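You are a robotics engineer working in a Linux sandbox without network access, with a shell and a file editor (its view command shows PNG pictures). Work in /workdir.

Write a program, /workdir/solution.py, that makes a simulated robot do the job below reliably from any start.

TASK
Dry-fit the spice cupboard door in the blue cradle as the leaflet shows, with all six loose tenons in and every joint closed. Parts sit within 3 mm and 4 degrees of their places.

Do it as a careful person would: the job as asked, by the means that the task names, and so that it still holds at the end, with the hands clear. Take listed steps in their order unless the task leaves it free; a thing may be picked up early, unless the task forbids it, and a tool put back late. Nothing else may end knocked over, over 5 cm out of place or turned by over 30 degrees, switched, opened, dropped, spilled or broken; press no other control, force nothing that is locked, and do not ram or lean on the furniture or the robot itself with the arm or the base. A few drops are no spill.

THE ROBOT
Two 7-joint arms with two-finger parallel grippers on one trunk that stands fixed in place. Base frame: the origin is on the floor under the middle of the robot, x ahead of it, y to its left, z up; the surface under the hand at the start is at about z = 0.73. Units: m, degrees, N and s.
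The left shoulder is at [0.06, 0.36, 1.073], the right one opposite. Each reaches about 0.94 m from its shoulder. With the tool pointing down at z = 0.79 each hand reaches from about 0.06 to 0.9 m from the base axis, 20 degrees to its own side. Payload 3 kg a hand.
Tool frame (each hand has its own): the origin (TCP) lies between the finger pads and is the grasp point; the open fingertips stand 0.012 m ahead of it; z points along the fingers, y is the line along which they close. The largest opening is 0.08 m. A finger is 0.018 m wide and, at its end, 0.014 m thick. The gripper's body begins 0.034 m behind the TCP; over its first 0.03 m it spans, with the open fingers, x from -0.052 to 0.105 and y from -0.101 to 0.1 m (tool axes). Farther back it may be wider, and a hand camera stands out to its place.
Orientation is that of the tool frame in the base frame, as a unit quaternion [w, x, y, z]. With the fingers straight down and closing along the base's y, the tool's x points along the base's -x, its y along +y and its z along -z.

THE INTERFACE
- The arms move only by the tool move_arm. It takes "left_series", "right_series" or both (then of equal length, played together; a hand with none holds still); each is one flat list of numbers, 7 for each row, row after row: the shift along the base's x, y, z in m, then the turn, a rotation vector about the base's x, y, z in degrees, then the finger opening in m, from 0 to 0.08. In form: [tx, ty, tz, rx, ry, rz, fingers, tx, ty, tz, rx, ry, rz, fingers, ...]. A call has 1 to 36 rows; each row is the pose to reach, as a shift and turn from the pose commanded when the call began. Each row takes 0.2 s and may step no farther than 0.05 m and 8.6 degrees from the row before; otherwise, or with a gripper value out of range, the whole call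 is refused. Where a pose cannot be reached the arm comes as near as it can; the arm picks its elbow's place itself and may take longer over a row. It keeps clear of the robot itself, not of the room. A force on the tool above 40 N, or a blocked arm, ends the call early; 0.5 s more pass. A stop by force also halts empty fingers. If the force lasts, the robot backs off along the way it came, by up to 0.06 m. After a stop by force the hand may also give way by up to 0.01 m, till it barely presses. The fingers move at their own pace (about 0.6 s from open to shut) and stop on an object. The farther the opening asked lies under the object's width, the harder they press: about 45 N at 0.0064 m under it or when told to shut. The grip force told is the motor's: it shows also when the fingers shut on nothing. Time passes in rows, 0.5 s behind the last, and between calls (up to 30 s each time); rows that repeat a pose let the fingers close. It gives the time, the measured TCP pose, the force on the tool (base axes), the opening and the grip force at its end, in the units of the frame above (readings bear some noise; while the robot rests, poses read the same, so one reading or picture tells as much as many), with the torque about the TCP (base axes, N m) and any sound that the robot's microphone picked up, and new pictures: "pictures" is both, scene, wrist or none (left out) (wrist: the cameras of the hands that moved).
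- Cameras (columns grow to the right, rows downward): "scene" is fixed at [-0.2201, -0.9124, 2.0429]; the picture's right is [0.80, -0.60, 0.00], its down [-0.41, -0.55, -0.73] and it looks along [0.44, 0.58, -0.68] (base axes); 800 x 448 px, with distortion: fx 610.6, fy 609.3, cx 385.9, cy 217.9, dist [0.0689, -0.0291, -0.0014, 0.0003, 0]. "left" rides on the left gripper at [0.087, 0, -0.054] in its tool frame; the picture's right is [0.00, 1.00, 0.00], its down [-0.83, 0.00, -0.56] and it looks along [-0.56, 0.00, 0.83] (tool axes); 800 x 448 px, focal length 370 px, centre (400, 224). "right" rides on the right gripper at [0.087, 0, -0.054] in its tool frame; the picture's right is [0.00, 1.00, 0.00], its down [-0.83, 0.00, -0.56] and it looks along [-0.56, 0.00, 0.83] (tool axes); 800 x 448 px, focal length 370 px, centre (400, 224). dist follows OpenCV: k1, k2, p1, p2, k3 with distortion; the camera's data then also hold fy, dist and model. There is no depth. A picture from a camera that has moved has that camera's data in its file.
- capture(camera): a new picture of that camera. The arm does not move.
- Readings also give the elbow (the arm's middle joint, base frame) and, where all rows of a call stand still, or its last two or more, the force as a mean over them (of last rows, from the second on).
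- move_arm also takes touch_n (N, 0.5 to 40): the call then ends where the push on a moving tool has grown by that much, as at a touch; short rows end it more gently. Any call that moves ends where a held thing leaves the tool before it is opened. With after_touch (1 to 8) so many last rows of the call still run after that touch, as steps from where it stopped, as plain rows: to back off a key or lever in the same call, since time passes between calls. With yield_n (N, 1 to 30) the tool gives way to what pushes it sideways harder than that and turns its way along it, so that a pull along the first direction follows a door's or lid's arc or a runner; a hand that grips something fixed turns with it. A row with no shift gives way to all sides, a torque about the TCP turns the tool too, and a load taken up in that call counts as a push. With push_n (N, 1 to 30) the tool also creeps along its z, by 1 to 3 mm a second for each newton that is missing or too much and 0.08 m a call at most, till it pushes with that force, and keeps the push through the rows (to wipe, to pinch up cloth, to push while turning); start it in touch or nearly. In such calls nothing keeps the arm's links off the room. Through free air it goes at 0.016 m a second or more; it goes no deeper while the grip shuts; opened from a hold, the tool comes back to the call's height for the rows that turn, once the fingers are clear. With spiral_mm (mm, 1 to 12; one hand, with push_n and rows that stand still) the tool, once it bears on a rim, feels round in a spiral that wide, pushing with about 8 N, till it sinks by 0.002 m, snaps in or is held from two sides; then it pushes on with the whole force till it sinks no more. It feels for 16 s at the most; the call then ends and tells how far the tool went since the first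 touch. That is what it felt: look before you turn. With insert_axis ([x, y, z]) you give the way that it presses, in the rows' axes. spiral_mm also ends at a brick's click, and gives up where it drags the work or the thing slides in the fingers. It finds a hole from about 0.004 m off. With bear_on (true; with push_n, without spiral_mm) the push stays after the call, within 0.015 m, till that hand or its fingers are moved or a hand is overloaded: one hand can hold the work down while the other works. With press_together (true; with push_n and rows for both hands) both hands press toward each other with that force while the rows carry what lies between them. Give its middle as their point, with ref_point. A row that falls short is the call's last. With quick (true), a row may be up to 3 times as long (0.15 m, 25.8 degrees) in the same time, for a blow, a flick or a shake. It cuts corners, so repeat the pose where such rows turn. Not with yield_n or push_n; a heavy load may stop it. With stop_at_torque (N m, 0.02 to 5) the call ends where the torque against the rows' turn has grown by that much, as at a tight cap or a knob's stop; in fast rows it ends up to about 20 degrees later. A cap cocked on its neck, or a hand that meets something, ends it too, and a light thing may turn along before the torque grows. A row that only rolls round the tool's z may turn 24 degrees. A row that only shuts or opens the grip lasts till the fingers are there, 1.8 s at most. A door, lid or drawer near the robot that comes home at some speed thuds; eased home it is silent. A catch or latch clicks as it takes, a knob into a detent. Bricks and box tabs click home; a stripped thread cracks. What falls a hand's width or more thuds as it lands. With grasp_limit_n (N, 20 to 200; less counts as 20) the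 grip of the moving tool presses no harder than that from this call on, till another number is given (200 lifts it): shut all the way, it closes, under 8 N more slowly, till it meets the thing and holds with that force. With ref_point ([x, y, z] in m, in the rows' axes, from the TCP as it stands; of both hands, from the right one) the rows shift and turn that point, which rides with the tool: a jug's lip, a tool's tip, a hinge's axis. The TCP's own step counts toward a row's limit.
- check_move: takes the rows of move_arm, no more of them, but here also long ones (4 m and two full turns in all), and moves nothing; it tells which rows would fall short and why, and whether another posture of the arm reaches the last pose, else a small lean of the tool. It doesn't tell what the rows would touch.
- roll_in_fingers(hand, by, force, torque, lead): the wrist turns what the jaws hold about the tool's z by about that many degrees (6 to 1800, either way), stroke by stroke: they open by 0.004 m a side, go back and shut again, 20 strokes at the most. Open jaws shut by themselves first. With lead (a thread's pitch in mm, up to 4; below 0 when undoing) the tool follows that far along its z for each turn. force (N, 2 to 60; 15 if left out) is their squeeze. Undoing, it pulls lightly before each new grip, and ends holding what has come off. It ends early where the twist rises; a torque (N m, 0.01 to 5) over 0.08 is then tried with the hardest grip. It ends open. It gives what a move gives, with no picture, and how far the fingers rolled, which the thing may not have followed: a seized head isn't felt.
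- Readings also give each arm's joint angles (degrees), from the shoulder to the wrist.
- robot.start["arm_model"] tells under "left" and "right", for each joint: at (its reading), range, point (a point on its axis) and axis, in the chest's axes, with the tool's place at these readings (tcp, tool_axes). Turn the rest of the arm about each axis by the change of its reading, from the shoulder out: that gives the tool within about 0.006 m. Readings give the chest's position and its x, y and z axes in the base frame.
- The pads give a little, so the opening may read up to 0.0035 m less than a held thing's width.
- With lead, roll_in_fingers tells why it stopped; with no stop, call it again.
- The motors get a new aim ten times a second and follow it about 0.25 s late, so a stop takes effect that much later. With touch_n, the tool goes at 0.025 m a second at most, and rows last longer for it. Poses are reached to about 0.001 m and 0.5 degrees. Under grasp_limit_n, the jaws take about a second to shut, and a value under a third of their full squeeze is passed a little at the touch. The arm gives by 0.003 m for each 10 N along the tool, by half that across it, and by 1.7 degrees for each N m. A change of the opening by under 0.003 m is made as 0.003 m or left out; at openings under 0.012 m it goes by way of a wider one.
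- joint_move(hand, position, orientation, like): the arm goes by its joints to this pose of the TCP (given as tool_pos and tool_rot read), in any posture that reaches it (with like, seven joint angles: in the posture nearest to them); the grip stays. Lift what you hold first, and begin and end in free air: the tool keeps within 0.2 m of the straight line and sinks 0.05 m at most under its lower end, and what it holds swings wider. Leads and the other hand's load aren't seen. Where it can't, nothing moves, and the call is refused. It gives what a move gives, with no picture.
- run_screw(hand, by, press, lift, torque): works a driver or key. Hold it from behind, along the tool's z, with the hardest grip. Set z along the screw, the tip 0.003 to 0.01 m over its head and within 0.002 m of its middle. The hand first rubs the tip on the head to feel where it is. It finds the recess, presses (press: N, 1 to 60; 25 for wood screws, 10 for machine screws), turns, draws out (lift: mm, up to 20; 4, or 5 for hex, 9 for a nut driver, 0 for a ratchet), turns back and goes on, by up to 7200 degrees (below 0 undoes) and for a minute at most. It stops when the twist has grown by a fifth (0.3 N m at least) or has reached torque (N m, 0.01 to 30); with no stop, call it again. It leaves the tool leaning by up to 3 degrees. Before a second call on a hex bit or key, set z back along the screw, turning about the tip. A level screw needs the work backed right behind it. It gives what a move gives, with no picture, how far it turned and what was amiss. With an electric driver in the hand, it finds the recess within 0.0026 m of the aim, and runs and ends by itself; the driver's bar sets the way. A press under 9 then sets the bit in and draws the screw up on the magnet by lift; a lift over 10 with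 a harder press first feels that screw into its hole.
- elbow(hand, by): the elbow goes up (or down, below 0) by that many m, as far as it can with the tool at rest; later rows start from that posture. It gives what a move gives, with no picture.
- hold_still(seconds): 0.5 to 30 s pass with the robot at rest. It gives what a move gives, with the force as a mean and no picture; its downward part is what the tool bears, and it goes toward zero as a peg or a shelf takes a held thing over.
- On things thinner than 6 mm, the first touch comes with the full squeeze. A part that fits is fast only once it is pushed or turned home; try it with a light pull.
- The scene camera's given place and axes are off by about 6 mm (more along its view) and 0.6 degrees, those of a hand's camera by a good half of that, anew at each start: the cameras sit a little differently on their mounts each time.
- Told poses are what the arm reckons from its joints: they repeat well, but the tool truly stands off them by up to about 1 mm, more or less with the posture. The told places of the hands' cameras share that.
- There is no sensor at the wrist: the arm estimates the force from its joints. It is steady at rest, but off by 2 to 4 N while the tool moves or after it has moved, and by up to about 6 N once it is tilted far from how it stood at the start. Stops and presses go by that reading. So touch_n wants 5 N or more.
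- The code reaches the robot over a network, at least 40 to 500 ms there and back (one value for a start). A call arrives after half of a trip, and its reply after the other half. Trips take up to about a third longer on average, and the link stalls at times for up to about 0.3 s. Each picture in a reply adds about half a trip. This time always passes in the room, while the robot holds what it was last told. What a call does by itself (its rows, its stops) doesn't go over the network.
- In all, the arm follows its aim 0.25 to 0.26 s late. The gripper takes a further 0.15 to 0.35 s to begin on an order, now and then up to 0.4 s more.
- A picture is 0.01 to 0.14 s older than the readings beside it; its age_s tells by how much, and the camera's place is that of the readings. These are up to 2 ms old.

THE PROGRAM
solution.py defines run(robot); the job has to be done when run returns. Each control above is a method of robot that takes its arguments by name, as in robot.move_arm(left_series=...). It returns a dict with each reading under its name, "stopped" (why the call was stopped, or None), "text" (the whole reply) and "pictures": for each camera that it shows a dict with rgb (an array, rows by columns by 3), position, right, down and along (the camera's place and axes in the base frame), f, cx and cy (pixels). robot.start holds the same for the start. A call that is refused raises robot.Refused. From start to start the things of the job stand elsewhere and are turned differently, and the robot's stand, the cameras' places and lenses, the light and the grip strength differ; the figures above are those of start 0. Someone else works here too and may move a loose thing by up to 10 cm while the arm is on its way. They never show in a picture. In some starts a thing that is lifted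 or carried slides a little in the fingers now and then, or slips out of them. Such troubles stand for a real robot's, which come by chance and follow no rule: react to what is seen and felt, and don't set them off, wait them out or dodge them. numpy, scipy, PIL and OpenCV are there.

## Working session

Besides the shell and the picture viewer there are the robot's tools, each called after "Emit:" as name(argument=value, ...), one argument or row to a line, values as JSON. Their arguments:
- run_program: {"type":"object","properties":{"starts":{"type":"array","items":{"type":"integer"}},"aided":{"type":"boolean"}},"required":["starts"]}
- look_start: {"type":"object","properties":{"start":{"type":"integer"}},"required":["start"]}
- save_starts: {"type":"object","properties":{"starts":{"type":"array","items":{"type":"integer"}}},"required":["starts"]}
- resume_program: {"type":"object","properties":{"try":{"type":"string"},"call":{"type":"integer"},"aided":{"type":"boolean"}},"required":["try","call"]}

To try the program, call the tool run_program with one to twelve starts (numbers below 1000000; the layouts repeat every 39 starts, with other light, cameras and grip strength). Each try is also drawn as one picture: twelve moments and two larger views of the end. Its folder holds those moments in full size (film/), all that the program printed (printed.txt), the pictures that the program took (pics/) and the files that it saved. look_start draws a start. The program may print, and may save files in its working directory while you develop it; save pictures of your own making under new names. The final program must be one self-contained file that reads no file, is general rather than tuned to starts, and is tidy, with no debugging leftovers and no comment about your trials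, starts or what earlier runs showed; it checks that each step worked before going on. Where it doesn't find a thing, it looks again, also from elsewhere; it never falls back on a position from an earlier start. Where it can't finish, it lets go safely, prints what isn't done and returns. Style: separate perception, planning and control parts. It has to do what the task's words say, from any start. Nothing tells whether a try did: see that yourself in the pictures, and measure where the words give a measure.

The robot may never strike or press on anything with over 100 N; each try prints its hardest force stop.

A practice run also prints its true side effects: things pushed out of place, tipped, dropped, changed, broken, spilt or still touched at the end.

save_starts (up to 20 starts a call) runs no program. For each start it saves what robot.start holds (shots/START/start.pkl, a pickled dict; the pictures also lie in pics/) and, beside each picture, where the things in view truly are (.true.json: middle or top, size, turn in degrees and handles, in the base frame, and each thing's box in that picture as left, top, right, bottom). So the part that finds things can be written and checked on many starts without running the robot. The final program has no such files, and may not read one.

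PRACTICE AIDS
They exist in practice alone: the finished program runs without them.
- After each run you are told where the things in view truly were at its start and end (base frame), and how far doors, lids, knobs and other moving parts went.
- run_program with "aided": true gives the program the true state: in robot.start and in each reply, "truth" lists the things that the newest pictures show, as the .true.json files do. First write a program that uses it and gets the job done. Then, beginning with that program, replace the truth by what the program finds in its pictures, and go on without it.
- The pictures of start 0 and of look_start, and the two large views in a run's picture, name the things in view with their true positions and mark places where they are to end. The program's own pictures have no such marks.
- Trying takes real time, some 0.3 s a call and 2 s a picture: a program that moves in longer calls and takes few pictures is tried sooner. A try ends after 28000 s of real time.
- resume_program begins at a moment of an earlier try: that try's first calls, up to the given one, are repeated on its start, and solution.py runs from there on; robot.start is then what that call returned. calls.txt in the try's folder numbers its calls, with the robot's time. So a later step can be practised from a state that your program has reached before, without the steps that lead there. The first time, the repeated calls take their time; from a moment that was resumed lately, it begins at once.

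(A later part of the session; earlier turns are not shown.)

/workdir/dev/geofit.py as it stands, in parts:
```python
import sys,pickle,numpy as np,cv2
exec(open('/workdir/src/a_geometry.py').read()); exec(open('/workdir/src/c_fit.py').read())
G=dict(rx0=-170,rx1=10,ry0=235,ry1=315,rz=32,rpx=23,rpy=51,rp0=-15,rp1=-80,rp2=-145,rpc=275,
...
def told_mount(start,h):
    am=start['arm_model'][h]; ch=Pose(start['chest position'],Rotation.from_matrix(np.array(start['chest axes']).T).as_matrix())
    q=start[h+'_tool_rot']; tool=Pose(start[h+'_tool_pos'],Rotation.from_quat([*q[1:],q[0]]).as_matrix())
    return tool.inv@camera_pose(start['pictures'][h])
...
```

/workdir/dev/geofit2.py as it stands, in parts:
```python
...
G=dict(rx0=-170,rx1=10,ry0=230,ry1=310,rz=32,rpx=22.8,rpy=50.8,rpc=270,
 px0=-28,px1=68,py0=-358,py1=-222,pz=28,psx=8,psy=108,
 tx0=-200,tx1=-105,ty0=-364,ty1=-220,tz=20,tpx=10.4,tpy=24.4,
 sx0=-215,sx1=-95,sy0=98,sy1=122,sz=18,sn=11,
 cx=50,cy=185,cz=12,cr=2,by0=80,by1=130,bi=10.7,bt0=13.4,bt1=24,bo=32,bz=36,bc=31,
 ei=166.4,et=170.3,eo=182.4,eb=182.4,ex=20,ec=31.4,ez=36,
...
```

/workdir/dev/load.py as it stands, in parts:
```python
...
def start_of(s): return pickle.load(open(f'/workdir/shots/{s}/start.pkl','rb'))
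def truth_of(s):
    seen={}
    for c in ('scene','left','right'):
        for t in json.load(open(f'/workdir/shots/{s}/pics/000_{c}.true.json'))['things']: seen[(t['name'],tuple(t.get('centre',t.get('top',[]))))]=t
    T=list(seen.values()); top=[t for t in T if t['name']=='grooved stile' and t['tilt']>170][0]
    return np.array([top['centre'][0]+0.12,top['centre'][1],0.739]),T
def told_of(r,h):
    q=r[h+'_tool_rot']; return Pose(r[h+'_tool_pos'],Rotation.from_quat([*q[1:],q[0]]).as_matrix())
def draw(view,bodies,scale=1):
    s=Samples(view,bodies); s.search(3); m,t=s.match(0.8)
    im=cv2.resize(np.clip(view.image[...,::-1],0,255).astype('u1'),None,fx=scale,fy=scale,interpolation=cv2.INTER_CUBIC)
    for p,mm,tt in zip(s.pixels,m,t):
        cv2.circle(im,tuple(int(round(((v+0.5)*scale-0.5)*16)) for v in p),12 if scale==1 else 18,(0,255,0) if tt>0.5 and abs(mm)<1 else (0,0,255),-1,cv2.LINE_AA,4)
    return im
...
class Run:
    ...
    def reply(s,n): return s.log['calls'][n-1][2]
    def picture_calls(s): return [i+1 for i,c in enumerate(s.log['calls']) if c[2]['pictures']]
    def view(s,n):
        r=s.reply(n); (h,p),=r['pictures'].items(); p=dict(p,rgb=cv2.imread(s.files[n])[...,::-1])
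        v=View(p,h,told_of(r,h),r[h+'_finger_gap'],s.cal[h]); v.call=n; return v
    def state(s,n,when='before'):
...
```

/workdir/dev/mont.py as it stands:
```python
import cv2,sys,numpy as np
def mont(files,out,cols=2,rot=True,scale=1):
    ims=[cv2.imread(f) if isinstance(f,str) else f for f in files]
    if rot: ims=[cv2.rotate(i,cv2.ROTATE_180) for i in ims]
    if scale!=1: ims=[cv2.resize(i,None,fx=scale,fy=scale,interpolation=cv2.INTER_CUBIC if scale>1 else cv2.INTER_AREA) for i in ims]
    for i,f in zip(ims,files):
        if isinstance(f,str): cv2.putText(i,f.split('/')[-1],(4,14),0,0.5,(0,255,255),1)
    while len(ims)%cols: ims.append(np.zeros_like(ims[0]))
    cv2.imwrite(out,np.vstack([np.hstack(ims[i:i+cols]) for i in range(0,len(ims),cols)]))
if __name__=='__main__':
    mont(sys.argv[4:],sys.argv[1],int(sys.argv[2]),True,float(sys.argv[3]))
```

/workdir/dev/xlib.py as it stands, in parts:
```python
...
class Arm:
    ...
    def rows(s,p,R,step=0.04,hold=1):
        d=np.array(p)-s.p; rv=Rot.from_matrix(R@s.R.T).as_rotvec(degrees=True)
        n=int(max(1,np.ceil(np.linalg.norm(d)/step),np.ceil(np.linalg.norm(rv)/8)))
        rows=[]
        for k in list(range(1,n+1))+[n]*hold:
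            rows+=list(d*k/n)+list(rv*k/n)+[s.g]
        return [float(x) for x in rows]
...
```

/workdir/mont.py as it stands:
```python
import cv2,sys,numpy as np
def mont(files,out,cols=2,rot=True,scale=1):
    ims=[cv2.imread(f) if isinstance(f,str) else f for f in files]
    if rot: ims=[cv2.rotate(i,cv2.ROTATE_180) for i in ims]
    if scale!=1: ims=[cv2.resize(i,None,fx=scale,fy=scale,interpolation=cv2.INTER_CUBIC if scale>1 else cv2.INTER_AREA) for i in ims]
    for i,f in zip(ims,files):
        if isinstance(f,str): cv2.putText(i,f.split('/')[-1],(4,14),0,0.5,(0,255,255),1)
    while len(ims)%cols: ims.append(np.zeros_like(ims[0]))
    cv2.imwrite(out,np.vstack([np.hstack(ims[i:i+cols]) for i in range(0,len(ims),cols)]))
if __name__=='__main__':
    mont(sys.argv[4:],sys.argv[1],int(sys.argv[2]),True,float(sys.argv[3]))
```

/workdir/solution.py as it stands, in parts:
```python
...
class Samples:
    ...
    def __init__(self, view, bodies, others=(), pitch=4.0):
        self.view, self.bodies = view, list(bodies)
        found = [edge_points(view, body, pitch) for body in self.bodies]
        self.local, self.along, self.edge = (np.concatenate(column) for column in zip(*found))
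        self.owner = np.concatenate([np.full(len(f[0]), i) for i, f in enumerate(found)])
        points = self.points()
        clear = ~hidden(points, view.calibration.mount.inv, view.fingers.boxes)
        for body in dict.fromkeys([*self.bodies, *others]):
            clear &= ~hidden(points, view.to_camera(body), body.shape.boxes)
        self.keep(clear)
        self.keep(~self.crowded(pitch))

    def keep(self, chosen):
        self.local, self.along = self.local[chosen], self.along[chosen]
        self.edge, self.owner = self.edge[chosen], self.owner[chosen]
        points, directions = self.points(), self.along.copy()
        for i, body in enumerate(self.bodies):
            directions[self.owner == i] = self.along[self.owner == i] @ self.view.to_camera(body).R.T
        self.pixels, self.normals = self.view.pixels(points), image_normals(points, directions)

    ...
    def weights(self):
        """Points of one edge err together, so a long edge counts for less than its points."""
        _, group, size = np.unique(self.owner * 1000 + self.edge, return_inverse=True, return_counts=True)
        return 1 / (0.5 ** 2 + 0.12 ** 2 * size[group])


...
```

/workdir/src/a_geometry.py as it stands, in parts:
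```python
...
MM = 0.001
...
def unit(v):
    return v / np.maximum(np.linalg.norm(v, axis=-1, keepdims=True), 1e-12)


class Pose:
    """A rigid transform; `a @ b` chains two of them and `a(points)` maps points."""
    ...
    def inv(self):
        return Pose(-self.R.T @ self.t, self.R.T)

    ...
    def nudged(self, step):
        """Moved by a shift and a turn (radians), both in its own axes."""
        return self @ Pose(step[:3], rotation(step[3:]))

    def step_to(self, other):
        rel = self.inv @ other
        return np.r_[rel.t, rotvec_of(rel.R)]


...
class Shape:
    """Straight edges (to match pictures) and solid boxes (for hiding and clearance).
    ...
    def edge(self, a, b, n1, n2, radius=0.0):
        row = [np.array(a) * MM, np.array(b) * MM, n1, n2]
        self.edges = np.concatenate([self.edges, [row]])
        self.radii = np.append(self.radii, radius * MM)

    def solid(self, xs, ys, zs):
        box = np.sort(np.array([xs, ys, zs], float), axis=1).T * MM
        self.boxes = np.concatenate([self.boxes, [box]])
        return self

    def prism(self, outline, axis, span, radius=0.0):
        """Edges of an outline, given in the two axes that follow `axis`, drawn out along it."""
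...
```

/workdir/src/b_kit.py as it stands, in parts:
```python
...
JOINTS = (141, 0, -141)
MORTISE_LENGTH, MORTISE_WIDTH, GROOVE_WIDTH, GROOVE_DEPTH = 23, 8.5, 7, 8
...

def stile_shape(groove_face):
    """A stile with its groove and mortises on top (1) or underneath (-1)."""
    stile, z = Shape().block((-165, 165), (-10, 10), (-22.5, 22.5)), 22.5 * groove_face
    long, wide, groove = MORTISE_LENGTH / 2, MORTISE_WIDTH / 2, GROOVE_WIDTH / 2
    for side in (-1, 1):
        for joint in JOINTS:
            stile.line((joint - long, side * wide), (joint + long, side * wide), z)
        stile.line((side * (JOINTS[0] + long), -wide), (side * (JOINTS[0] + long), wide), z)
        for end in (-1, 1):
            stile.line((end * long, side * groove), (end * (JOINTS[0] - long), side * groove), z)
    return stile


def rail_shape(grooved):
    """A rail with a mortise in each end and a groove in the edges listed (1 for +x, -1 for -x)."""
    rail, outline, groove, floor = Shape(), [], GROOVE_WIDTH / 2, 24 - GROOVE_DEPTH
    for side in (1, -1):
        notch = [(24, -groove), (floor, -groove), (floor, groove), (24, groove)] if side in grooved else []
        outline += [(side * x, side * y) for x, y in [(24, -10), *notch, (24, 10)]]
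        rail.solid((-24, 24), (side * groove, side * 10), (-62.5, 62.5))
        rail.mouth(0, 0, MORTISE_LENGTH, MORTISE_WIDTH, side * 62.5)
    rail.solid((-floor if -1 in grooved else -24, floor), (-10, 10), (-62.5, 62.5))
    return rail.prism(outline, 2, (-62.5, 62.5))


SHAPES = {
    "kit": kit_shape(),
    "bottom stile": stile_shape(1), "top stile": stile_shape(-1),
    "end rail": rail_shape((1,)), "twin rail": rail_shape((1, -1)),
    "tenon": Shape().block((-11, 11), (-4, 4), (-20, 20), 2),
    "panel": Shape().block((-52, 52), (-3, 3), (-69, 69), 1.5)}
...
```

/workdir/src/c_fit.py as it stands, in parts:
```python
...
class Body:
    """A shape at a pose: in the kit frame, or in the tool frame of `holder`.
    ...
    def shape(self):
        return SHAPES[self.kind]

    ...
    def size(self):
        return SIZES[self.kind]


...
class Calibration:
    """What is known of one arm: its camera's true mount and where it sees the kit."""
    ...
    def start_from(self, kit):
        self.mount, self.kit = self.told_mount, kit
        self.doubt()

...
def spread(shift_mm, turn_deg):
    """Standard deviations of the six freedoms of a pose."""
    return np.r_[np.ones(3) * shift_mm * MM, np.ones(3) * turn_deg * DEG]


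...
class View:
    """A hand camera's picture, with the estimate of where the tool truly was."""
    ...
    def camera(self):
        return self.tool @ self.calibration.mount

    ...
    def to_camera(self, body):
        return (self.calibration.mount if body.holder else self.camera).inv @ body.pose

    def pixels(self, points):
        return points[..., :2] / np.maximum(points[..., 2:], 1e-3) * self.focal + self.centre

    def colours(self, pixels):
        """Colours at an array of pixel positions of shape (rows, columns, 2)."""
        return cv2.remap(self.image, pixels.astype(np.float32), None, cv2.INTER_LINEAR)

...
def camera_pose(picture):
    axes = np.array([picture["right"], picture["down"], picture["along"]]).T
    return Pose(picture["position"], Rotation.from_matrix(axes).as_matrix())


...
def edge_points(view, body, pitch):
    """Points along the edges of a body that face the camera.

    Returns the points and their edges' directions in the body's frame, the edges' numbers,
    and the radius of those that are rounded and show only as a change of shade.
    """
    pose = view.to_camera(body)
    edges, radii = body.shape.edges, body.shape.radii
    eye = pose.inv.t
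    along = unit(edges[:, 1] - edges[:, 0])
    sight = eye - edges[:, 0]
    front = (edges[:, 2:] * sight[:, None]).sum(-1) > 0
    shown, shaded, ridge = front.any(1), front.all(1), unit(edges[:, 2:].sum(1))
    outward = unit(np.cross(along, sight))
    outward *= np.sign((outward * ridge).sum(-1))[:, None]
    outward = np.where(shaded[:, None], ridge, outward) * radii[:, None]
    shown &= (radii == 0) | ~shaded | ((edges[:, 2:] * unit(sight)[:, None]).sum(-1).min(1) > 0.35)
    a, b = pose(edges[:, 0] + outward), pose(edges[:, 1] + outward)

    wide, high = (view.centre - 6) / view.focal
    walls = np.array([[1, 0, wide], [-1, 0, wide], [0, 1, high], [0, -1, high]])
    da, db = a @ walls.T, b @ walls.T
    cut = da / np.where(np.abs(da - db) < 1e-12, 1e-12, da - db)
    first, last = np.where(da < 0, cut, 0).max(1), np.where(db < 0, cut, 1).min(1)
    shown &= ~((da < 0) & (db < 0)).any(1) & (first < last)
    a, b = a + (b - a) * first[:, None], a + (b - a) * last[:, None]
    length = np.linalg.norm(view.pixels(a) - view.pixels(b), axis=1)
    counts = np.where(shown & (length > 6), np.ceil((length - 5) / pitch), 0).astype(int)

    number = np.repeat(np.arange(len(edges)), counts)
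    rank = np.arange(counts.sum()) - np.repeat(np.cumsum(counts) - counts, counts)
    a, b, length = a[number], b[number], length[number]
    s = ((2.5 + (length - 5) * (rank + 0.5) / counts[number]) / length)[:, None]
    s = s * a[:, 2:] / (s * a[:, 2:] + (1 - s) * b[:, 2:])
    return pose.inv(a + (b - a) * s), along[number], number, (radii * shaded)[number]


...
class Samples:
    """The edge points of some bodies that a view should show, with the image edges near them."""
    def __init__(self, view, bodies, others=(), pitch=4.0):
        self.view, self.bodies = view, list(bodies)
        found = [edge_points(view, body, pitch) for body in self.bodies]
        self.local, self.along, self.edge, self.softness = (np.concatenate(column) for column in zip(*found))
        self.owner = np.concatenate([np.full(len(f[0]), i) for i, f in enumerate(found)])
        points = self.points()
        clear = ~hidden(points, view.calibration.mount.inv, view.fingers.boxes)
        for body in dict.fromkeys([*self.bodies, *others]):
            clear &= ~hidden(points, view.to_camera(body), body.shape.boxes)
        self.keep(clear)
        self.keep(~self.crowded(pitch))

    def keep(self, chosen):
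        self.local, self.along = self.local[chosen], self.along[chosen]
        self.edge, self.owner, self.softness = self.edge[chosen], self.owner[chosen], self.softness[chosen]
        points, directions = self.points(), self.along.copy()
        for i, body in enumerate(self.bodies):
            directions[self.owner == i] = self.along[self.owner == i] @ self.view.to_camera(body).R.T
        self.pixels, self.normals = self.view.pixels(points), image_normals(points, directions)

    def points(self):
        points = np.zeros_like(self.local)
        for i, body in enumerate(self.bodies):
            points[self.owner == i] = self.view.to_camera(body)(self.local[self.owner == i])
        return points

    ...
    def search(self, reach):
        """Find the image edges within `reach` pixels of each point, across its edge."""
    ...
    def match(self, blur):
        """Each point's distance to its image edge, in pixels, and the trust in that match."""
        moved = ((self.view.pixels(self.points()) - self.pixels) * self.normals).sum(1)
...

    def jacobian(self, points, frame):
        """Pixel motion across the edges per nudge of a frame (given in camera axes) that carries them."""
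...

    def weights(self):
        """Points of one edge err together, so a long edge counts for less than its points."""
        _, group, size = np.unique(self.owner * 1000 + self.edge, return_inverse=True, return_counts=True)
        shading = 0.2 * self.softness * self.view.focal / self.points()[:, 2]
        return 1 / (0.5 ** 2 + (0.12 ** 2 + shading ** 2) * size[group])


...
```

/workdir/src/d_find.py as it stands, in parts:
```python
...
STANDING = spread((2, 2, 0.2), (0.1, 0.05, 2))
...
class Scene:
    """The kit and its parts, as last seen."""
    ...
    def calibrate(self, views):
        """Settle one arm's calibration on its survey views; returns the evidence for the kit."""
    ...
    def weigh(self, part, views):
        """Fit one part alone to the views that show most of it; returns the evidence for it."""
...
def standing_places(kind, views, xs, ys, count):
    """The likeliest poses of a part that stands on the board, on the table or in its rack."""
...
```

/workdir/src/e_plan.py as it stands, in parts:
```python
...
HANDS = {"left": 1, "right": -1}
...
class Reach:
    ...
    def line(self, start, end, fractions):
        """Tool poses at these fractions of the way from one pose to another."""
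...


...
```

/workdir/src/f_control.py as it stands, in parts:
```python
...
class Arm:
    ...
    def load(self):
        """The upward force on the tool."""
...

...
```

View /workdir/v/a.png

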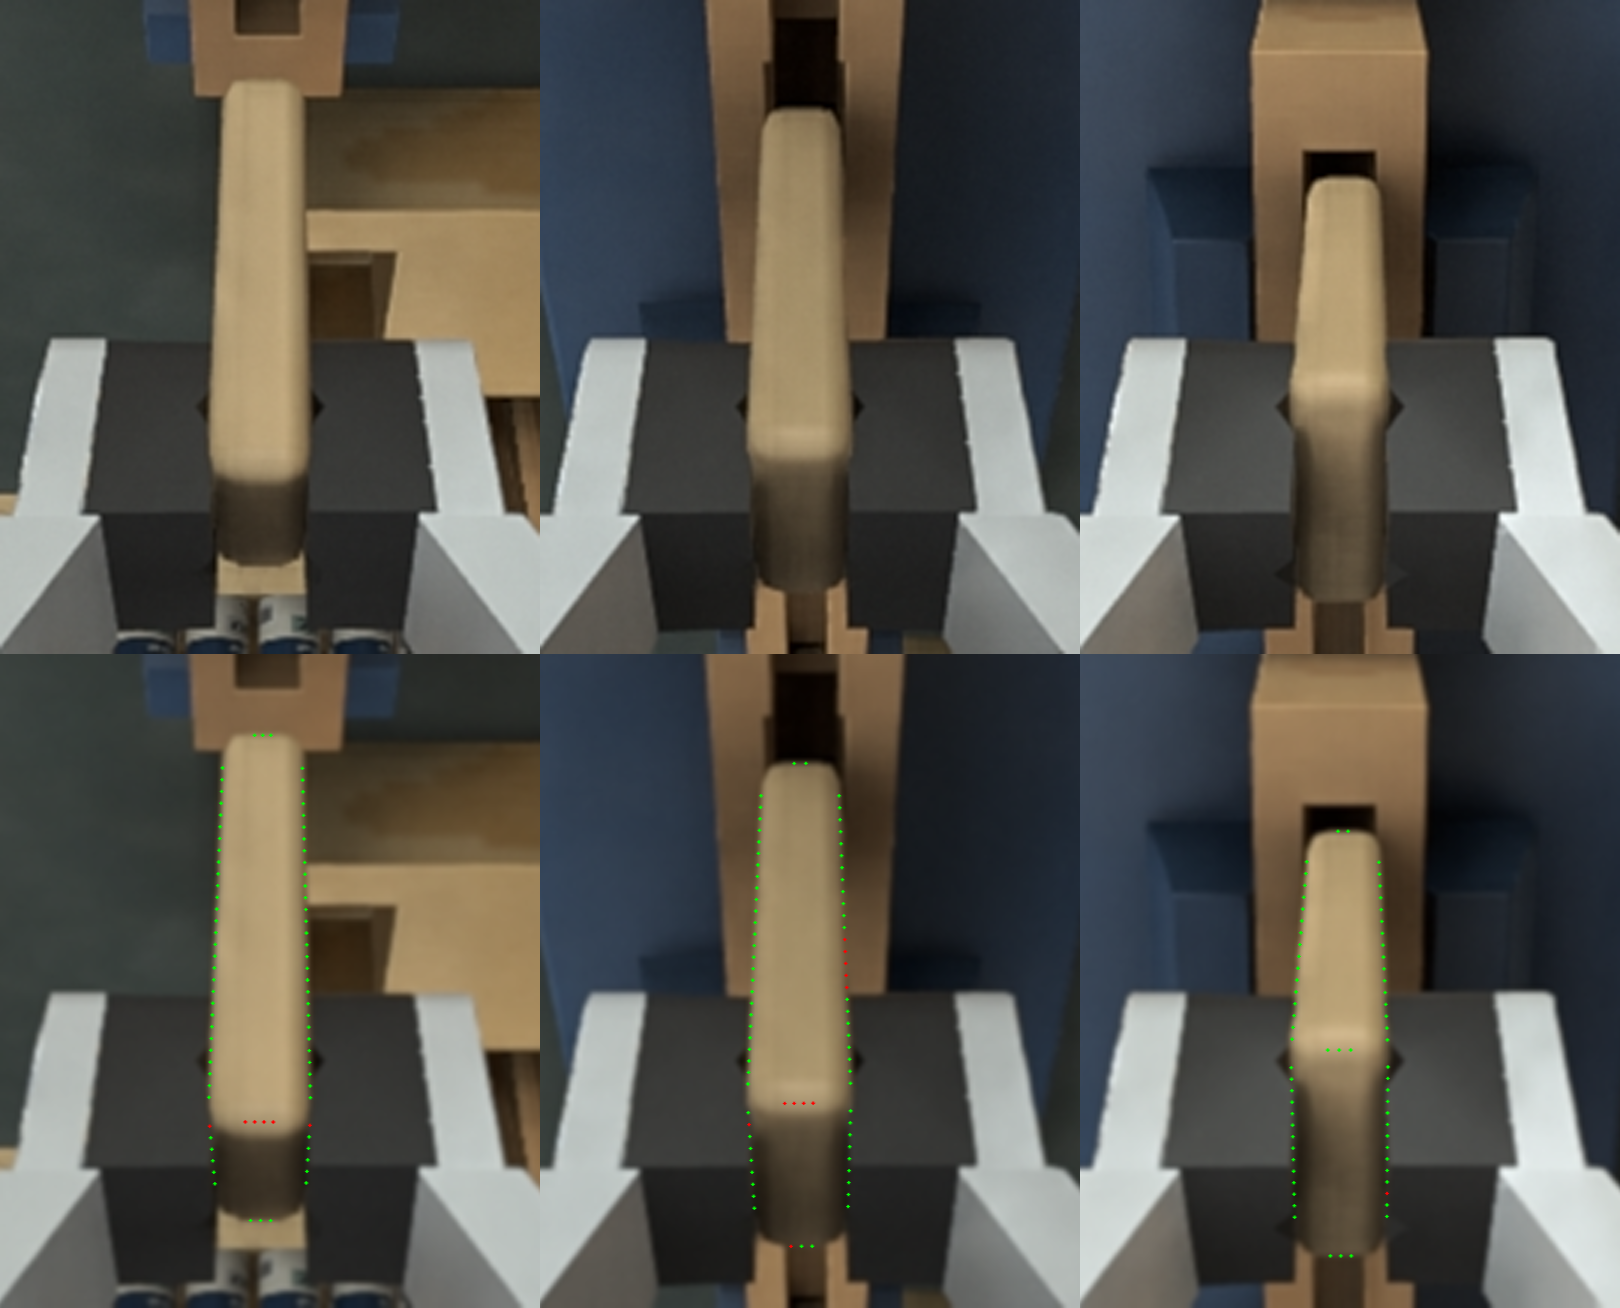

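```bash
cd /workdir; python3 - <<'E'
s=open('src/c_fit.py').read()
s=s.replace('''    """Points along the edges of a body that face the camera.

    Returns the points and their edges' directions in the body's frame, the edges' numbers,
    and the radius of those that are rounded and show only as a change of shade.
    """''','''    """Points along the edges of a body that face the camera; rounded edges count only in outline.

    Returns the points and their edges' directions in the body's frame, and the edges' numbers.
    """''')
s=s.replace('''    shown, shaded, ridge = front.any(1), front.all(1), unit(edges[:, 2:].sum(1))
    outward = unit(np.cross(along, sight))
    outward *= np.sign((outward * ridge).sum(-1))[:, None]
    outward = np.where(shaded[:, None], ridge, outward) * radii[:, None]
    shown &= (radii == 0) | ~shaded | ((edges[:, 2:] * unit(sight)[:, None]).sum(-1).min(1) > 0.35)
''','''    shown = front.any(1) & ((radii == 0) | ~front.all(1))
    outward = unit(np.cross(along, sight))
    outward *= (np.sign((outward * edges[:, 2:].sum(1)).sum(-1)) * radii)[:, None]
''')
s=s.replace("along[number], number, (radii * shaded)[number]","along[number], number")
s=s.replace("self.local, self.along, self.edge, self.softness = (","self.local, self.along, self.edge = (")
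s=s.replace("self.edge, self.owner, self.softness = self.edge[chosen], self.owner[chosen], self.softness[chosen]","self.edge, self.owner = self.edge[chosen], self.owner[chosen]")
s=s.replace('''        shading = 0.2 * self.softness * self.view.focal / self.points()[:, 2]
        return 1 / (0.5 ** 2 + (0.12 ** 2 + shading ** 2) * size[group])''','''        return 1 / (0.5 ** 2 + 0.12 ** 2 * size[group])''')
open('src/c_fit.py','w').write(s)
s=open('src/b_kit.py').read()
old=s[s.index('def stile_shape'):s.index('def rail_shape')]
new='''def stile_shape(groove_face):
    """A stile with its groove and mortises on top (1) or underneath (-1)."""
    top, floor = 22.5 * groove_face, (22.5 - GROOVE_DEPTH) * groove_face
    long, wide, groove = MORTISE_LENGTH / 2, MORTISE_WIDTH / 2, GROOVE_WIDTH / 2
    stile = Shape().prism([(-165, -10), (165, -10), (165, 10), (-165, 10)], 2, (-22.5, 22.5))
    stile.solid((-165, 165), (-10, 10), (-top, floor))
    for side in (-1, 1):
        stile.solid((-165, 165), (side * groove, side * 10), (floor, top))
        stile.solid((side * (JOINTS[0] + long), side * 165), (-10, 10), (floor, top))
        stile.line((side * (JOINTS[0] + long), -wide), (side * (JOINTS[0] + long), wide), top)
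        for joint in JOINTS:
            stile.line((joint - long, side * wide), (joint + long, side * wide), top)
        for x in (long, JOINTS[0] - long):
            stile.line((side * x, -groove), (side * x, groove), floor)
        for end in (-1, 1):
            stile.line((end * long, side * groove), (end * (JOINTS[0] - long), side * groove), top)
    return stile


'''
s=s.replace(old,new); open('src/b_kit.py','w').write(s)
E
cat > /tmp/a.py <<'E'
exec(open('/workdir/dev/load.py').read())
R=Run('010'); sc=Scene()
calls=R.picture_calls(); print(calls[:16])
V=[R.view(n) for n in calls[1:13]]
for h in HANDS:
    own=[v for v in V if v.hand==h]; R.cal[h].start_from(Pose((0.636,0.009,0.739)))
    e=sc.calibrate(own); c=R.cal[h]; print(h,e.points,e.share,c.told_mount.step_to(c.mount)/spread(1,1),c.kit.t*1000)
print([ (t['name'],np.array(t['centre'])-[0.636,0.009,0.739],t['yaw']) for t in truth_of(19)[1] if 'rail' in t['name']])
P=standing_places('twin rail',V,(-0.38,0.2),(-0.56,0.56),5); rows=[]
for p in P:
    b=Body('twin rail',p,STANDING); e=sc.weigh(b,V); print(b.pose.t*1000,b.pose.yaw,e.points,e.share)
    if e.share<0.5: continue
    xy=np.stack(np.meshgrid(np.arange(-30,30,0.33),np.arange(-15,15,0.33)),-1)*MM
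    pts=np.dstack([xy,np.full(xy.shape[:2],0.0625)]); row=[]
    for v in V:
        row.append(v.colours(v.pixels(v.to_camera(b)(pts)))[...,::-1])
    rows.append(np.vstack([np.hstack(row[:6]),np.hstack(row[6:])]))
cv2.imwrite('/workdir/v/a.png',np.vstack(rows))
E
python3 /tmp/a.py
```

```text
[3, 5, 7, 9, 11, 13, 15, 18, 20, 22, 24, 26, 28, 31, 33, 35]
left 5588 0.8570150322118826 [ 2.07 -1.73  1.99 -0.07 -0.19  0.06] [636.12   8.81 741.07]
right 5638 0.8494146860588861 [ 0.39 -1.51  0.01 -0.09  0.16  0.16] [636.09  10.12 740.74]
[('end rail', array([-0.2 ,  0.21,  0.06]), -118.0), ('twin groove rail', array([-0.08,  0.36,  0.06]), 130.0), ('end rail', array([-0.13,  0.19,  0.06]), -177.0)]
[-79.6  361.34  62.66] 130.01611186199383 437 0.9702517162471396
[-198.75  212.49   62.53] 62.51371928788133 553 0.864376130198915
[-125.07  194.26   62.32] 3.6656578726092213 527 0.8197343453510436
[-309.9   517.67   53.34] 86.25131906119337 338 0.1834319526627219
[-309.5   531.2    53.42] 84.84995352745884 330 0.2[ WARN:0@6.406] global loadsave.cpp:1063 imwrite_ Unsupported depth image for selected encoder is fallbacked to CV_8U.
```

View /workdir/v/a.png

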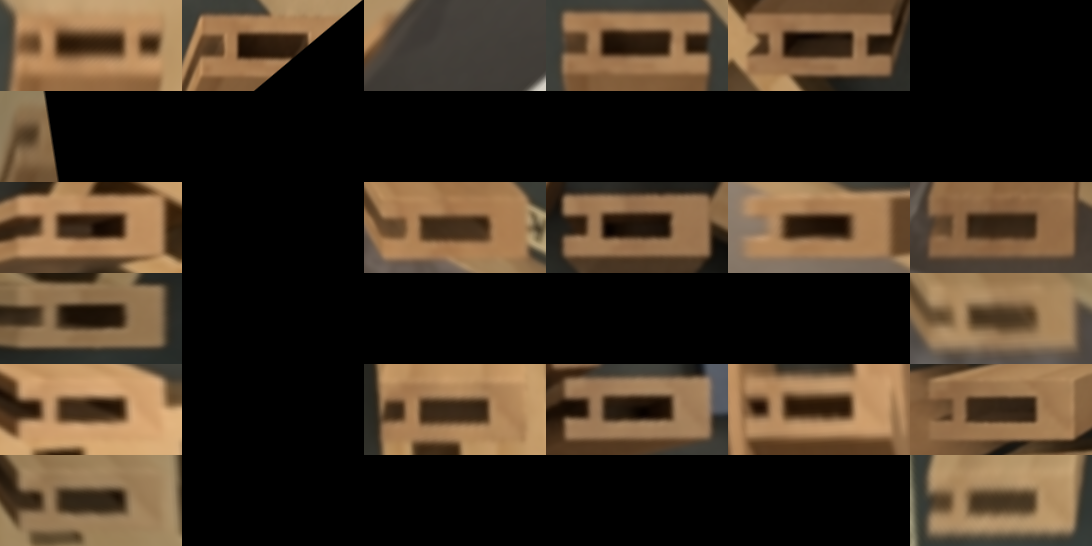

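```bash
cd /workdir; cat dev/geofit2.py; python3 -c "
import pickle;G=pickle.load(open('dev/G.pkl','rb'));print({k:round(float(v),2) for k,v in G.items()})"
```

```text
exec(open('/workdir/dev/load.py').read())
G=dict(rx0=-170,rx1=10,ry0=230,ry1=310,rz=32,rpx=22.8,rpy=50.8,rpc=270,
 px0=-28,px1=68,py0=-358,py1=-222,pz=28,psx=8,psy=108,
 tx0=-200,tx1=-105,ty0=-364,ty1=-220,tz=20,tpx=10.4,tpy=24.4,
 sx0=-215,sx1=-95,sy0=98,sy1=122,sz=18,sn=11,
 cx=50,cy=185,cz=12,cr=2,by0=80,by1=130,bi=10.7,bt0=13.4,bt1=24,bo=32,bz=36,bc=31,
 ei=166.4,et=170.3,eo=182.4,eb=182.4,ex=20,ec=31.4,ez=36,
 mw=8.6,ml=23.2,gw=7.1,gd=8,tr=2.0,pr=1.5,tl=11,tw=4,th=20)
try: G.update(pickle.load(open('/workdir/dev/G.pkl','rb')))
except Exception: pass
def build(g):
    global MORTISE_LENGTH,MORTISE_WIDTH,GROOVE_WIDTH,GROOVE_DEPTH
    g=type('A',(),g)
    k=Shape()
    k.block((g.rx0,g.rx1),(g.ry0,g.ry1),(0,g.rz))
    for x in (-15,-80,-145): k.mouth(x,g.rpc,g.rpx,g.rpy,g.rz)
    k.block((g.px0,g.px1),(g.py0,g.py1),(0,g.pz))
    for x in (-10,50): k.mouth(x,-290,g.psx,g.psy,g.pz)
    k.block((g.tx0,g.tx1),(g.ty0,g.ty1),(0,g.tz))
    for x,y in TENON_POCKETS: k.mouth(x,y,g.tpx,g.tpy,g.tz)
    for s in (-1,1):
        for xs in ((g.sx0,-190-g.sn),(-190+g.sn,-120-g.sn),(-120+g.sn,g.sx1)): k.block(xs,(s*g.sy0,s*g.sy1),(0,g.sz))
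    k.block((-g.cx,g.cx),(-g.cy,g.cy),(0,g.cz),g.cr)
    for s in (-1,1):
        for t in (-1,1):
            k.prism([(g.cz,t*g.bi),(g.bc,t*g.bi),(g.bz,t*g.bt0),(g.bz,t*g.bt1),(g.cz,t*g.bo)],1,(s*g.by0,s*g.by1)).solid((t*g.bi,t*g.bt1),(s*g.by0,s*g.by1),(g.cz,g.bc))
        k.prism([(s*g.ei,g.cz),(s*g.ei,g.ec),(s*g.et,g.ez),(s*g.eo,g.ez),(s*g.eb,g.cz)],0,(-g.ex,g.ex)).solid((-g.ex,g.ex),(s*g.ei,s*g.eo),(g.cz,g.ec))
    k.mouth(-60,0,380,920,0.01); k.solid(BOARD_X,BOARD_Y,(-9,0))
    MORTISE_LENGTH,MORTISE_WIDTH,GROOVE_WIDTH,GROOVE_DEPTH=g.ml,g.mw,g.gw,g.gd
    return {'kit':k,"bottom stile": stile_shape(1), "top stile": stile_shape(-1),"end rail": rail_shape((1,)), "twin rail": rail_shape((1, -1)),'tenon':Shape().block((-g.tl,g.tl),(-g.tw,g.tw),(-g.th,g.th),g.tr),'panel':Shape().block((-52,52),(-3,3),(-69,69),g.pr)}
def from_truth(T,org):
    B=[]
    for t in T:
        if t['name'] not in KIND: continue
        k=KIND[t['name']]; k={'stile':'top stile' if t['tilt']>90 else 'bottom stile'}.get(k,k)
        if 5<t['tilt']%180: continue
        B.append(Body(k,upright(*(np.array(t['centre'])-org),t['yaw'])@Pose(R=turn(X,2.3 if k=='panel' and t['tilt']==2 else 0)),spread(0.4,0.3 if t['tilt']%180==0 else 1)))
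    return B
def gather(name,limit):
    R=Run(name); data=[]; known=from_truth(truth_of(int(R.dir.split('start')[1])%39)[1],R.origin); n_s=0
    for n in R.picture_calls():
        B=from_truth(R.reply(n)['truth'],R.origin)
        if n in R.looks: 
            v,sc,f=R.state(n,'after'); extra=[b for b in sc.parts if not b.holder]
            if any(b.holder and 'rail' in b.kind for b in sc.parts) and name=='010': continue
        else:
            n_s+=1; v=R.view(n); extra=known
            if n_s>13: continue
        B+=[Body(b.kind,b.pose,spread(0.5,0.5)) for b in extra if all(np.linalg.norm(b.pose.t-c.pose.t)>0.015 for c in B)]
        if name=='010': B+=[Body(b.kind,b.pose,b.play) for b in known if 'rail' in b.kind and all(np.linalg.norm(b.pose.t-c.pose.t)>0.015 for c in B)]
        data.append((v,[Body('kit',Pose())]+B))
    return data[:limit]
if __name__=='__main__':
    SHAPES.update(build(G)); data=[]
    for name in sys.argv[2:]: data+=gather(name,90)
    print(len(data)); poses=[[b.pose for b in B] for v,B in data]
    for it in range(int(sys.argv[1])):
        for c in {v.calibration for v,B in data}: c.covariance=np.diag(np.r_[spread(1,0.2),spread(1,0.1)]**2)
        for (v,B),P in zip(data,poses):
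            v.arm_error=Pose()
            for b,p in zip(B,P): b.pose=p
            fit_view(v,B,{b:b.play for b in B[1:]},calibrate=True,blur=4)
        keys=list(G); H=np.eye(len(keys))/(2.0**2); bvec=np.zeros(len(keys)); rr=[]; sh=[]
        pert=[build({**G,k:G[k]+0.1}) for k in keys]; base=build(G)
        for (v,B),P in zip(data,poses):
            s=Samples(v,B); s.search(8); m,t=s.match((3,2,1.5,1.0,0.8,0.8,0.8,0.8)[it]); pts=s.points(); Jg=np.zeros((len(m),len(keys)))
            for i,b in enumerate(B):
                sel=s.owner==i
                if not sel.any(): continue
                pose=v.to_camera(b); E=base[b.kind].edges[s.edge[sel]]
                L=E[:,1]-E[:,0]; u=(((s.local[sel]-E[:,0])*L).sum(1)/(L*L).sum(1))[:,None]
                off=s.local[sel]-(E[:,0]+u*L); r0=base[b.kind].radii[s.edge[sel]][:,None]
                for j,Pp in enumerate(pert):
                    E2=Pp[b.kind].edges[s.edge[sel]]; r1=Pp[b.kind].radii[s.edge[sel]][:,None]
                    q=E2[:,0]+u*(E2[:,1]-E2[:,0])+off*np.where(r0>0,r1/np.maximum(r0,1e-9),0)
                    Jg[sel,j]=((v.pixels(pose(q))-v.pixels(pts[sel]))*s.normals[sel]).sum(1)/0.1
            Jv=np.hstack([-s.jacobian(pts,v.calibration.mount.inv)]+[s.jacobian(pts,v.to_camera(b))*(s.owner==i+1)[:,None] for i,b in enumerate(B[1:])])
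            w=t*s.weights(); info=np.diag(1/np.concatenate([ARM_ERROR]+[b.play for b in B[1:]])**2); A=(Jv.T*w)@Jv+info; C=(Jg.T*w)@Jv
            drift=np.concatenate([Pose().step_to(v.arm_error)]+[p.step_to(b.pose) for p,b in zip(P[1:],B[1:])])
            H+=(Jg.T*w)@Jg-C@np.linalg.solve(A,C.T); bvec+=(Jg.T*w)@m-C@np.linalg.solve(A,(Jv.T*w)@m-info@drift); rr.append(np.sqrt((t*m*m).sum()/t.sum()))
            m,t=s.match(0.8); sh.append(((t>0.5)&(abs(m)<1)).mean())
        d=np.linalg.solve(H,bvec); sd=np.sqrt(np.diag(np.linalg.inv(H)))
        for k,x in zip(keys,d): G[k]+=x*1.3
        SHAPES.update(build(G)); print(it,'rms %.3f share %.3f maxstep %.2f'%(np.mean(rr),np.mean(sh),np.abs(d).max()),flush=True)
    print(' '.join('%s=%.2f(%.2f)'%(k,G[k],x) for k,x in zip(keys,sd))); pickle.dump(G,open('/workdir/dev/G.pkl','wb'))
    for c in dict.fromkeys(v.calibration for v,B in data):
        print('mount',np.round(c.told_mount.step_to(c.mount)/spread(1,1),2),'kit',np.round(c.kit.t*1000,1),np.round(rotvec_of(c.kit.R)/DEG,2))
        print('  arm err sd',np.round(np.std([Pose().step_to(v.arm_error)/spread(1,1) for v,B in data if v.calibration is c],axis=0),2))
    mont([draw(v,B) for v,B in data if v.call in (107,139,169,188,269,307)],'/workdir/v/a.png')
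{'rx0': -170.19, 'rx1': 10.26, 'ry0': 230.28, 'ry1': 310.19, 'rz': 31.92, 'rpx': 22.47, 'rpy': 50.37, 'rpc': 270.22, 'px0': -27.87, 'px1': 68.33, 'py0': -357.82, 'py1': -222.23, 'pz': 27.6, 'psx': 8.63, 'psy': 106.89, 'tx0': -200.16, 'tx1': -105.27, 'ty0': -363.61, 'ty1': -219.96, 'tz': 19.06, 'tpx': 10.54, 'tpy': 24.42, 'sx0': -215.39, 'sx1': -95.3, 'sy0': 98.02, 'sy1': 121.6, 'sz': 17.94, 'sn': 11.2, 'cx': 49.34, 'cy': 183.93, 'cz': 11.73, 'cr': -0.74, 'by0': 79.92, 'by1': 129.8, 'bi': 10.76, 'bt0': 13.31, 'bt1': 23.95, 'bo': 32.21, 'bz': 35.94, 'bc': 30.44, 'ei': 165.91, 'et': 169.84, 'eo': 182.03, 'eb': 181.42, 'ex': 19.87, 'ec': 31.16, 'ez': 36.16, 'mw': 8.36, 'ml': 23.02, 'gw': 6.95, 'gd': 7.8, 'tr': 2.5, 'pr': 2.37, 'tl': 11.04, 'tw': 4.01, 'th': 20.29}
```

```bash
cd /workdir; cat > /tmp/a.py <<'E'
exec(open('/workdir/dev/load.py').read())
R=Run('010'); ims=[]
def pads(gap):
    s=Shape(); h=gap/MM/2
    for side in (-1,1): s.prism([(-9,side*h),(9,side*h),(9,side*(h+9)),(-9,side*(h+9))],2,(-6,12))
    return s
for n in (7,22,57,188):
    v=R.view(n); im=cv2.resize(cv2.imread(R.files[n]),None,fx=3,fy=3,interpolation=cv2.INTER_CUBIC); gap=R.reply(n)[v.hand+'_finger_gap']
    m=v.calibration.mount.inv
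    for a,b,*_ in pads(gap).edges:
        p=[tuple(int(x) for x in ((v.pixels(m(q)[None])[0]+0.5)*3-0.5)) for q in (a,b)]; cv2.line(im,p[0],p[1],(0,255,0),1)
    ims.append(im[300*3:448*3,240*3:560*3]); print(gap)
cv2.imwrite('/workdir/v/a.png',np.vstack([np.hstack(ims[:2]),np.hstack(ims[2:])]))
E
python3 /tmp/a.py
```

```text
0.03
0.0304
0.042
0.0396
```

View /workdir/v/a.png

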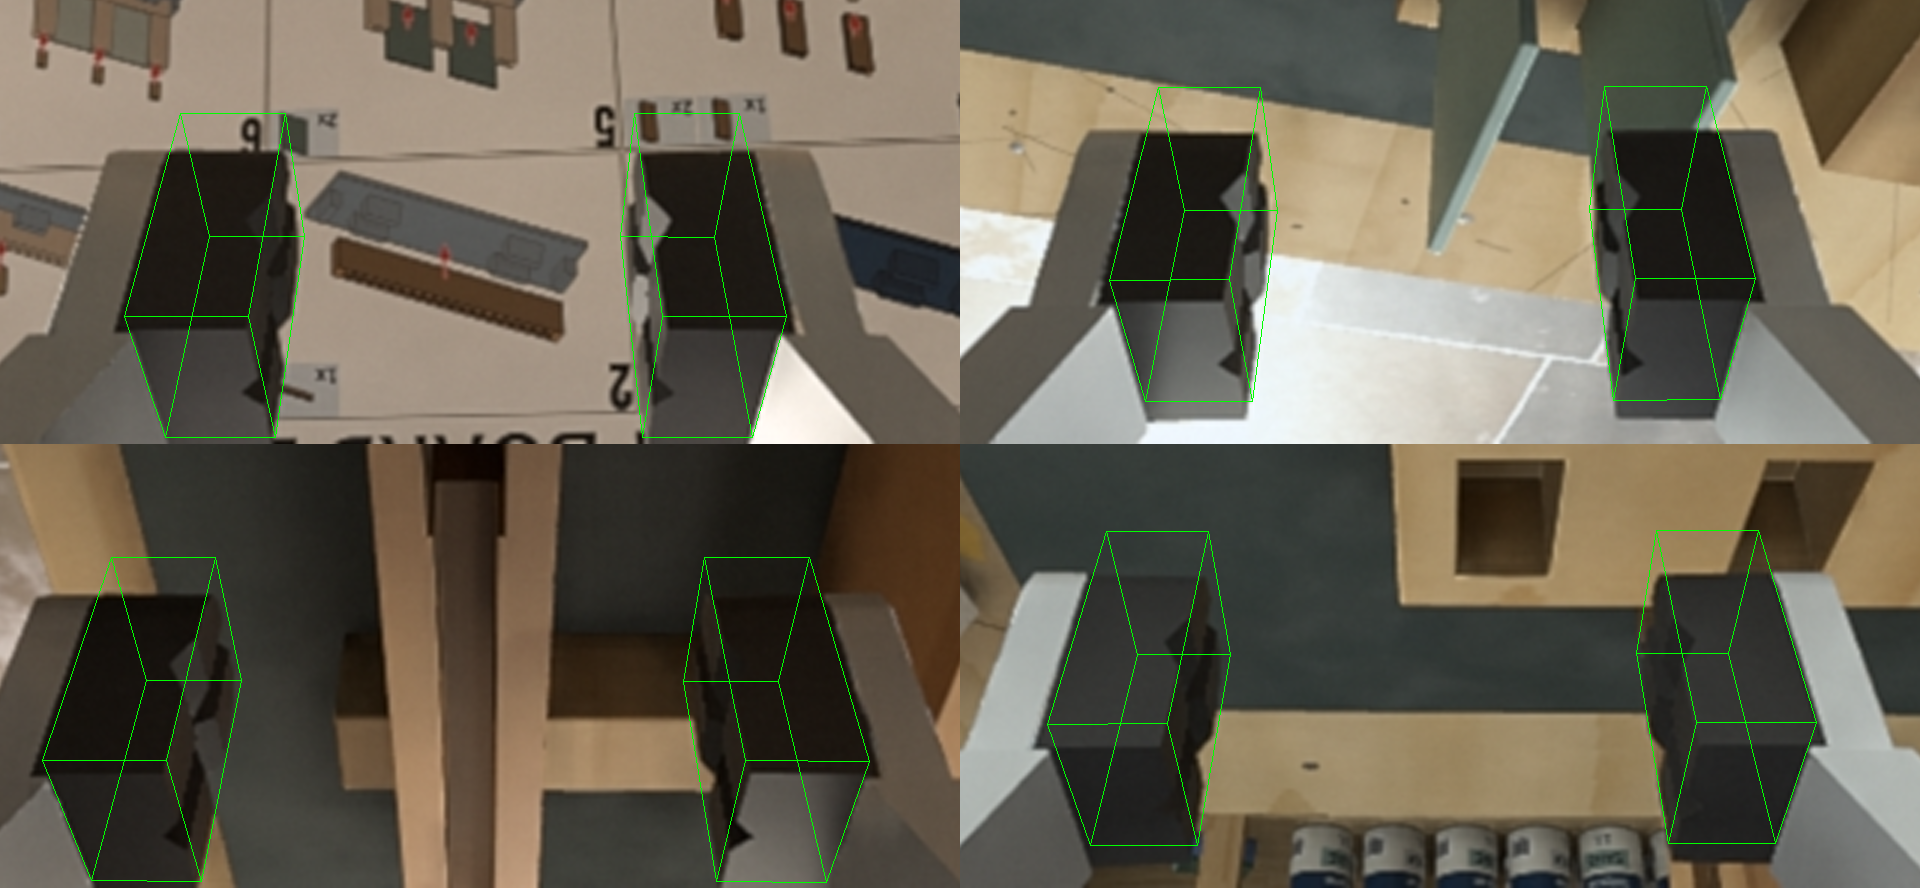

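```bash
cd /workdir; cat > dev/padfit.py <<'E'
exec(open('/workdir/dev/load.py').read())
g=dict(zt=8.,zb=-8.,a=8.,b=9.5,c=13.5,d=16.,zf=-8.)
def pads(g,gap):
    s=Shape(); h=gap/MM/2
    for side in (-1,1):
        P=lambda y,z,x=8.75:(x,side*(h+y),z)
        for a,b in ((P(1.5,g['zt']),P(12,g['zt'])),(P(g['a'],g['zt']),P(g['b'],g['zb'])),(P(1,g['zb']),P(9,g['zb'])),(P(g['c'],6),P(g['d'],-6))):
            s.edge(a,b,X,X)
    return s
data=[]
for s in range(39):
    st=start_of(s)
    for h in HANDS:
        cal=Calibration(told_of(st,h).inv@camera_pose(st['pictures'][h])); v=View(st['pictures'][h],h,told_of(st,h),0.08,cal); v.fingers=Shape().solid((0,1),(0,1),(-500,-499)); data.append((v,st[h+'_finger_gap']))
b=Body('pads',Pose()); b.holder='x'
info=np.diag(1/spread(2.2,0.2)**2); keys=['zt','zb','a','b','c','d']
for it,blur in enumerate((10,7,5,4,3,2,1.5,1,1,0.8,0.8,0.8,0.8,0.8)):
    H=np.eye(len(keys))/9; bv=np.zeros(len(keys)); sh=[]
    for v,gap in data:
        cal=v.calibration; SHAPES['pads']=base=pads(g,gap); s=Samples(v,[b]); s.search(np.ceil(2.5*blur)+1); m,t=s.match(blur); pts=s.points()
        E=base.edges[s.edge]; L=E[:,1]-E[:,0]; u=(((s.local-E[:,0])*L).sum(1)/(L*L).sum(1))[:,None]; Jg=np.zeros((len(m),len(keys)))
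        for j,k in enumerate(keys):
            E2=pads({**g,k:g[k]+0.1},gap).edges[s.edge]; q=E2[:,0]+u*(E2[:,1]-E2[:,0]); Jg[:,j]=((v.pixels(cal.mount.inv(q))-v.pixels(pts))*s.normals).sum(1)/0.1
        Jv=-s.jacobian(pts,Pose()); w=t*s.weights(); A=(Jv.T*w)@Jv+info; C=(Jg.T*w)@Jv; r=(Jv.T*w)@m-info@cal.told_mount.step_to(cal.mount)
        H+=(Jg.T*w)@Jg-C@np.linalg.solve(A,C.T); bv+=(Jg.T*w)@m-C@np.linalg.solve(A,r); v.tmp=(A,C,r); sh.append(((t>0.5)&(abs(m)<1)).mean())
    d=np.linalg.solve(H,bv)
    for k,x in zip(keys,d): g[k]+=x
    for v,gap in data:
        A,C,r=v.tmp; v.calibration.mount=v.calibration.mount.nudged(np.linalg.solve(A,r-C.T@d))
    print(it,{k:round(g[k],2) for k in keys},np.round(np.percentile(sh,[0,10,50]),2))
M=np.array([v.calibration.told_mount.step_to(v.calibration.mount)/spread(1,1) for v,_ in data]); print(M.mean(0),M.std(0),np.abs(M).max(0))
print('start0',M[0],M[1]); 
ims=[draw(v,[b],2)[290*2:,140*2:660*2] for v,_ in data[:78:10]]
cv2.imwrite('/workdir/v/a.png',np.vstack([np.hstack(ims[i:i+2]) for i in range(0,8,2)]))
E
python3 dev/padfit.py
```

```text
0 {'zt': np.float64(9.43), 'zb': np.float64(-7.16), 'a': np.float64(8.92), 'b': np.float64(9.69), 'c': np.float64(13.13), 'd': np.float64(15.97)} [0.03 0.09 0.16]
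1 {'zt': np.float64(10.16), 'zb': np.float64(-6.47), 'a': np.float64(9.68), 'b': np.float64(9.52), 'c': np.float64(13.17), 'd': np.float64(15.87)} [0.08 0.12 0.23]
2 {'zt': np.float64(10.28), 'zb': np.float64(-5.89), 'a': np.float64(9.77), 'b': np.float64(9.23), 'c': np.float64(13.68), 'd': np.float64(15.45)} [0.05 0.1  0.25]
3 {'zt': np.float64(10.17), 'zb': np.float64(-5.46), 'a': np.float64(9.61), 'b': np.float64(9.2), 'c': np.float64(14.03), 'd': np.float64(14.94)} [0.09 0.24 0.41]
4 {'zt': np.float64(10.08), 'zb': np.float64(-5.21), 'a': np.float64(9.46), 'b': np.float64(9.34), 'c': np.float64(14.15), 'd': np.float64(14.55)} [0.1  0.35 0.63]
5 {'zt': np.float64(10.03), 'zb': np.float64(-5.11), 'a': np.float64(9.37), 'b': np.float64(9.41), 'c': np.float64(14.18), 'd': np.float64(14.35)} [0.12 0.51 0.9 ]
6 {'zt': np.float64(10.01), 'zb': np.float64(-5.07), 'a': np.float64(9.36), 'b': np.float64(9.41), 'c': np.float64(14.18), 'd': np.float64(14.29)} [0.11 0.6  0.97]
7 {'zt': np.float64(10.02), 'zb': np.float64(-5.04), 'a': np.float64(9.35), 'b': np.float64(9.41), 'c': np.float64(14.17), 'd': np.float64(14.27)} [0.1  0.61 0.97]
8 {'zt': np.float64(10.03), 'zb': np.float64(-5.01), 'a': np.float64(9.35), 'b': np.float64(9.41), 'c': np.float64(14.17), 'd': np.float64(14.27)} [0.12 0.61 0.97]
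9 {'zt': np.float64(10.04), 'zb': np.float64(-4.99), 'a': np.float64(9.34), 'b': np.float64(9.4), 'c': np.float64(14.16), 'd': np.float64(14.27)} [0.18 0.61 0.97]
10 {'zt': np.float64(10.07), 'zb': np.float64(-4.96), 'a': np.float64(9.34), 'b': np.float64(9.4), 'c': np.float64(14.15), 'd': np.float64(14.27)} [0.15 0.62 0.97]
11 {'zt': np.float64(10.08), 'zb': np.float64(-4.95), 'a': np.float64(9.34), 'b': np.float64(9.4), 'c': np.float64(14.15), 'd': np.float64(14.27)} [0.15 0.63 0.97]
12 {'zt': np.float64(10.08), 'zb': np.float64(-4.94), 'a': np.float64(9.33), 'b': np.float64(9.4), 'c': np.float64(14.15), 'd': np.float64(14.27)} [0.15 0.64 0.97]
13 {'zt': np.float64(10.09), 'zb': np.float64(-4.93), 'a': np.float64(9.33), 'b': np.float64(9.4), 'c': np.float64(14.15), 'd': np.float64(14.27)} [0.16 0.64 0.97]
[ 0.09  0.16  0.11  0.   -0.01 -0.06] [1.36 1.62 3.35 0.35 0.14 0.35] [3.53 4.29 9.53 0.82 0.37 1.71]
start0 [-0.48 -3.37  2.85 -0.75  0.05  0.05] [-2.53  0.85 -0.21  0.57 -0.01 -0.33]
```

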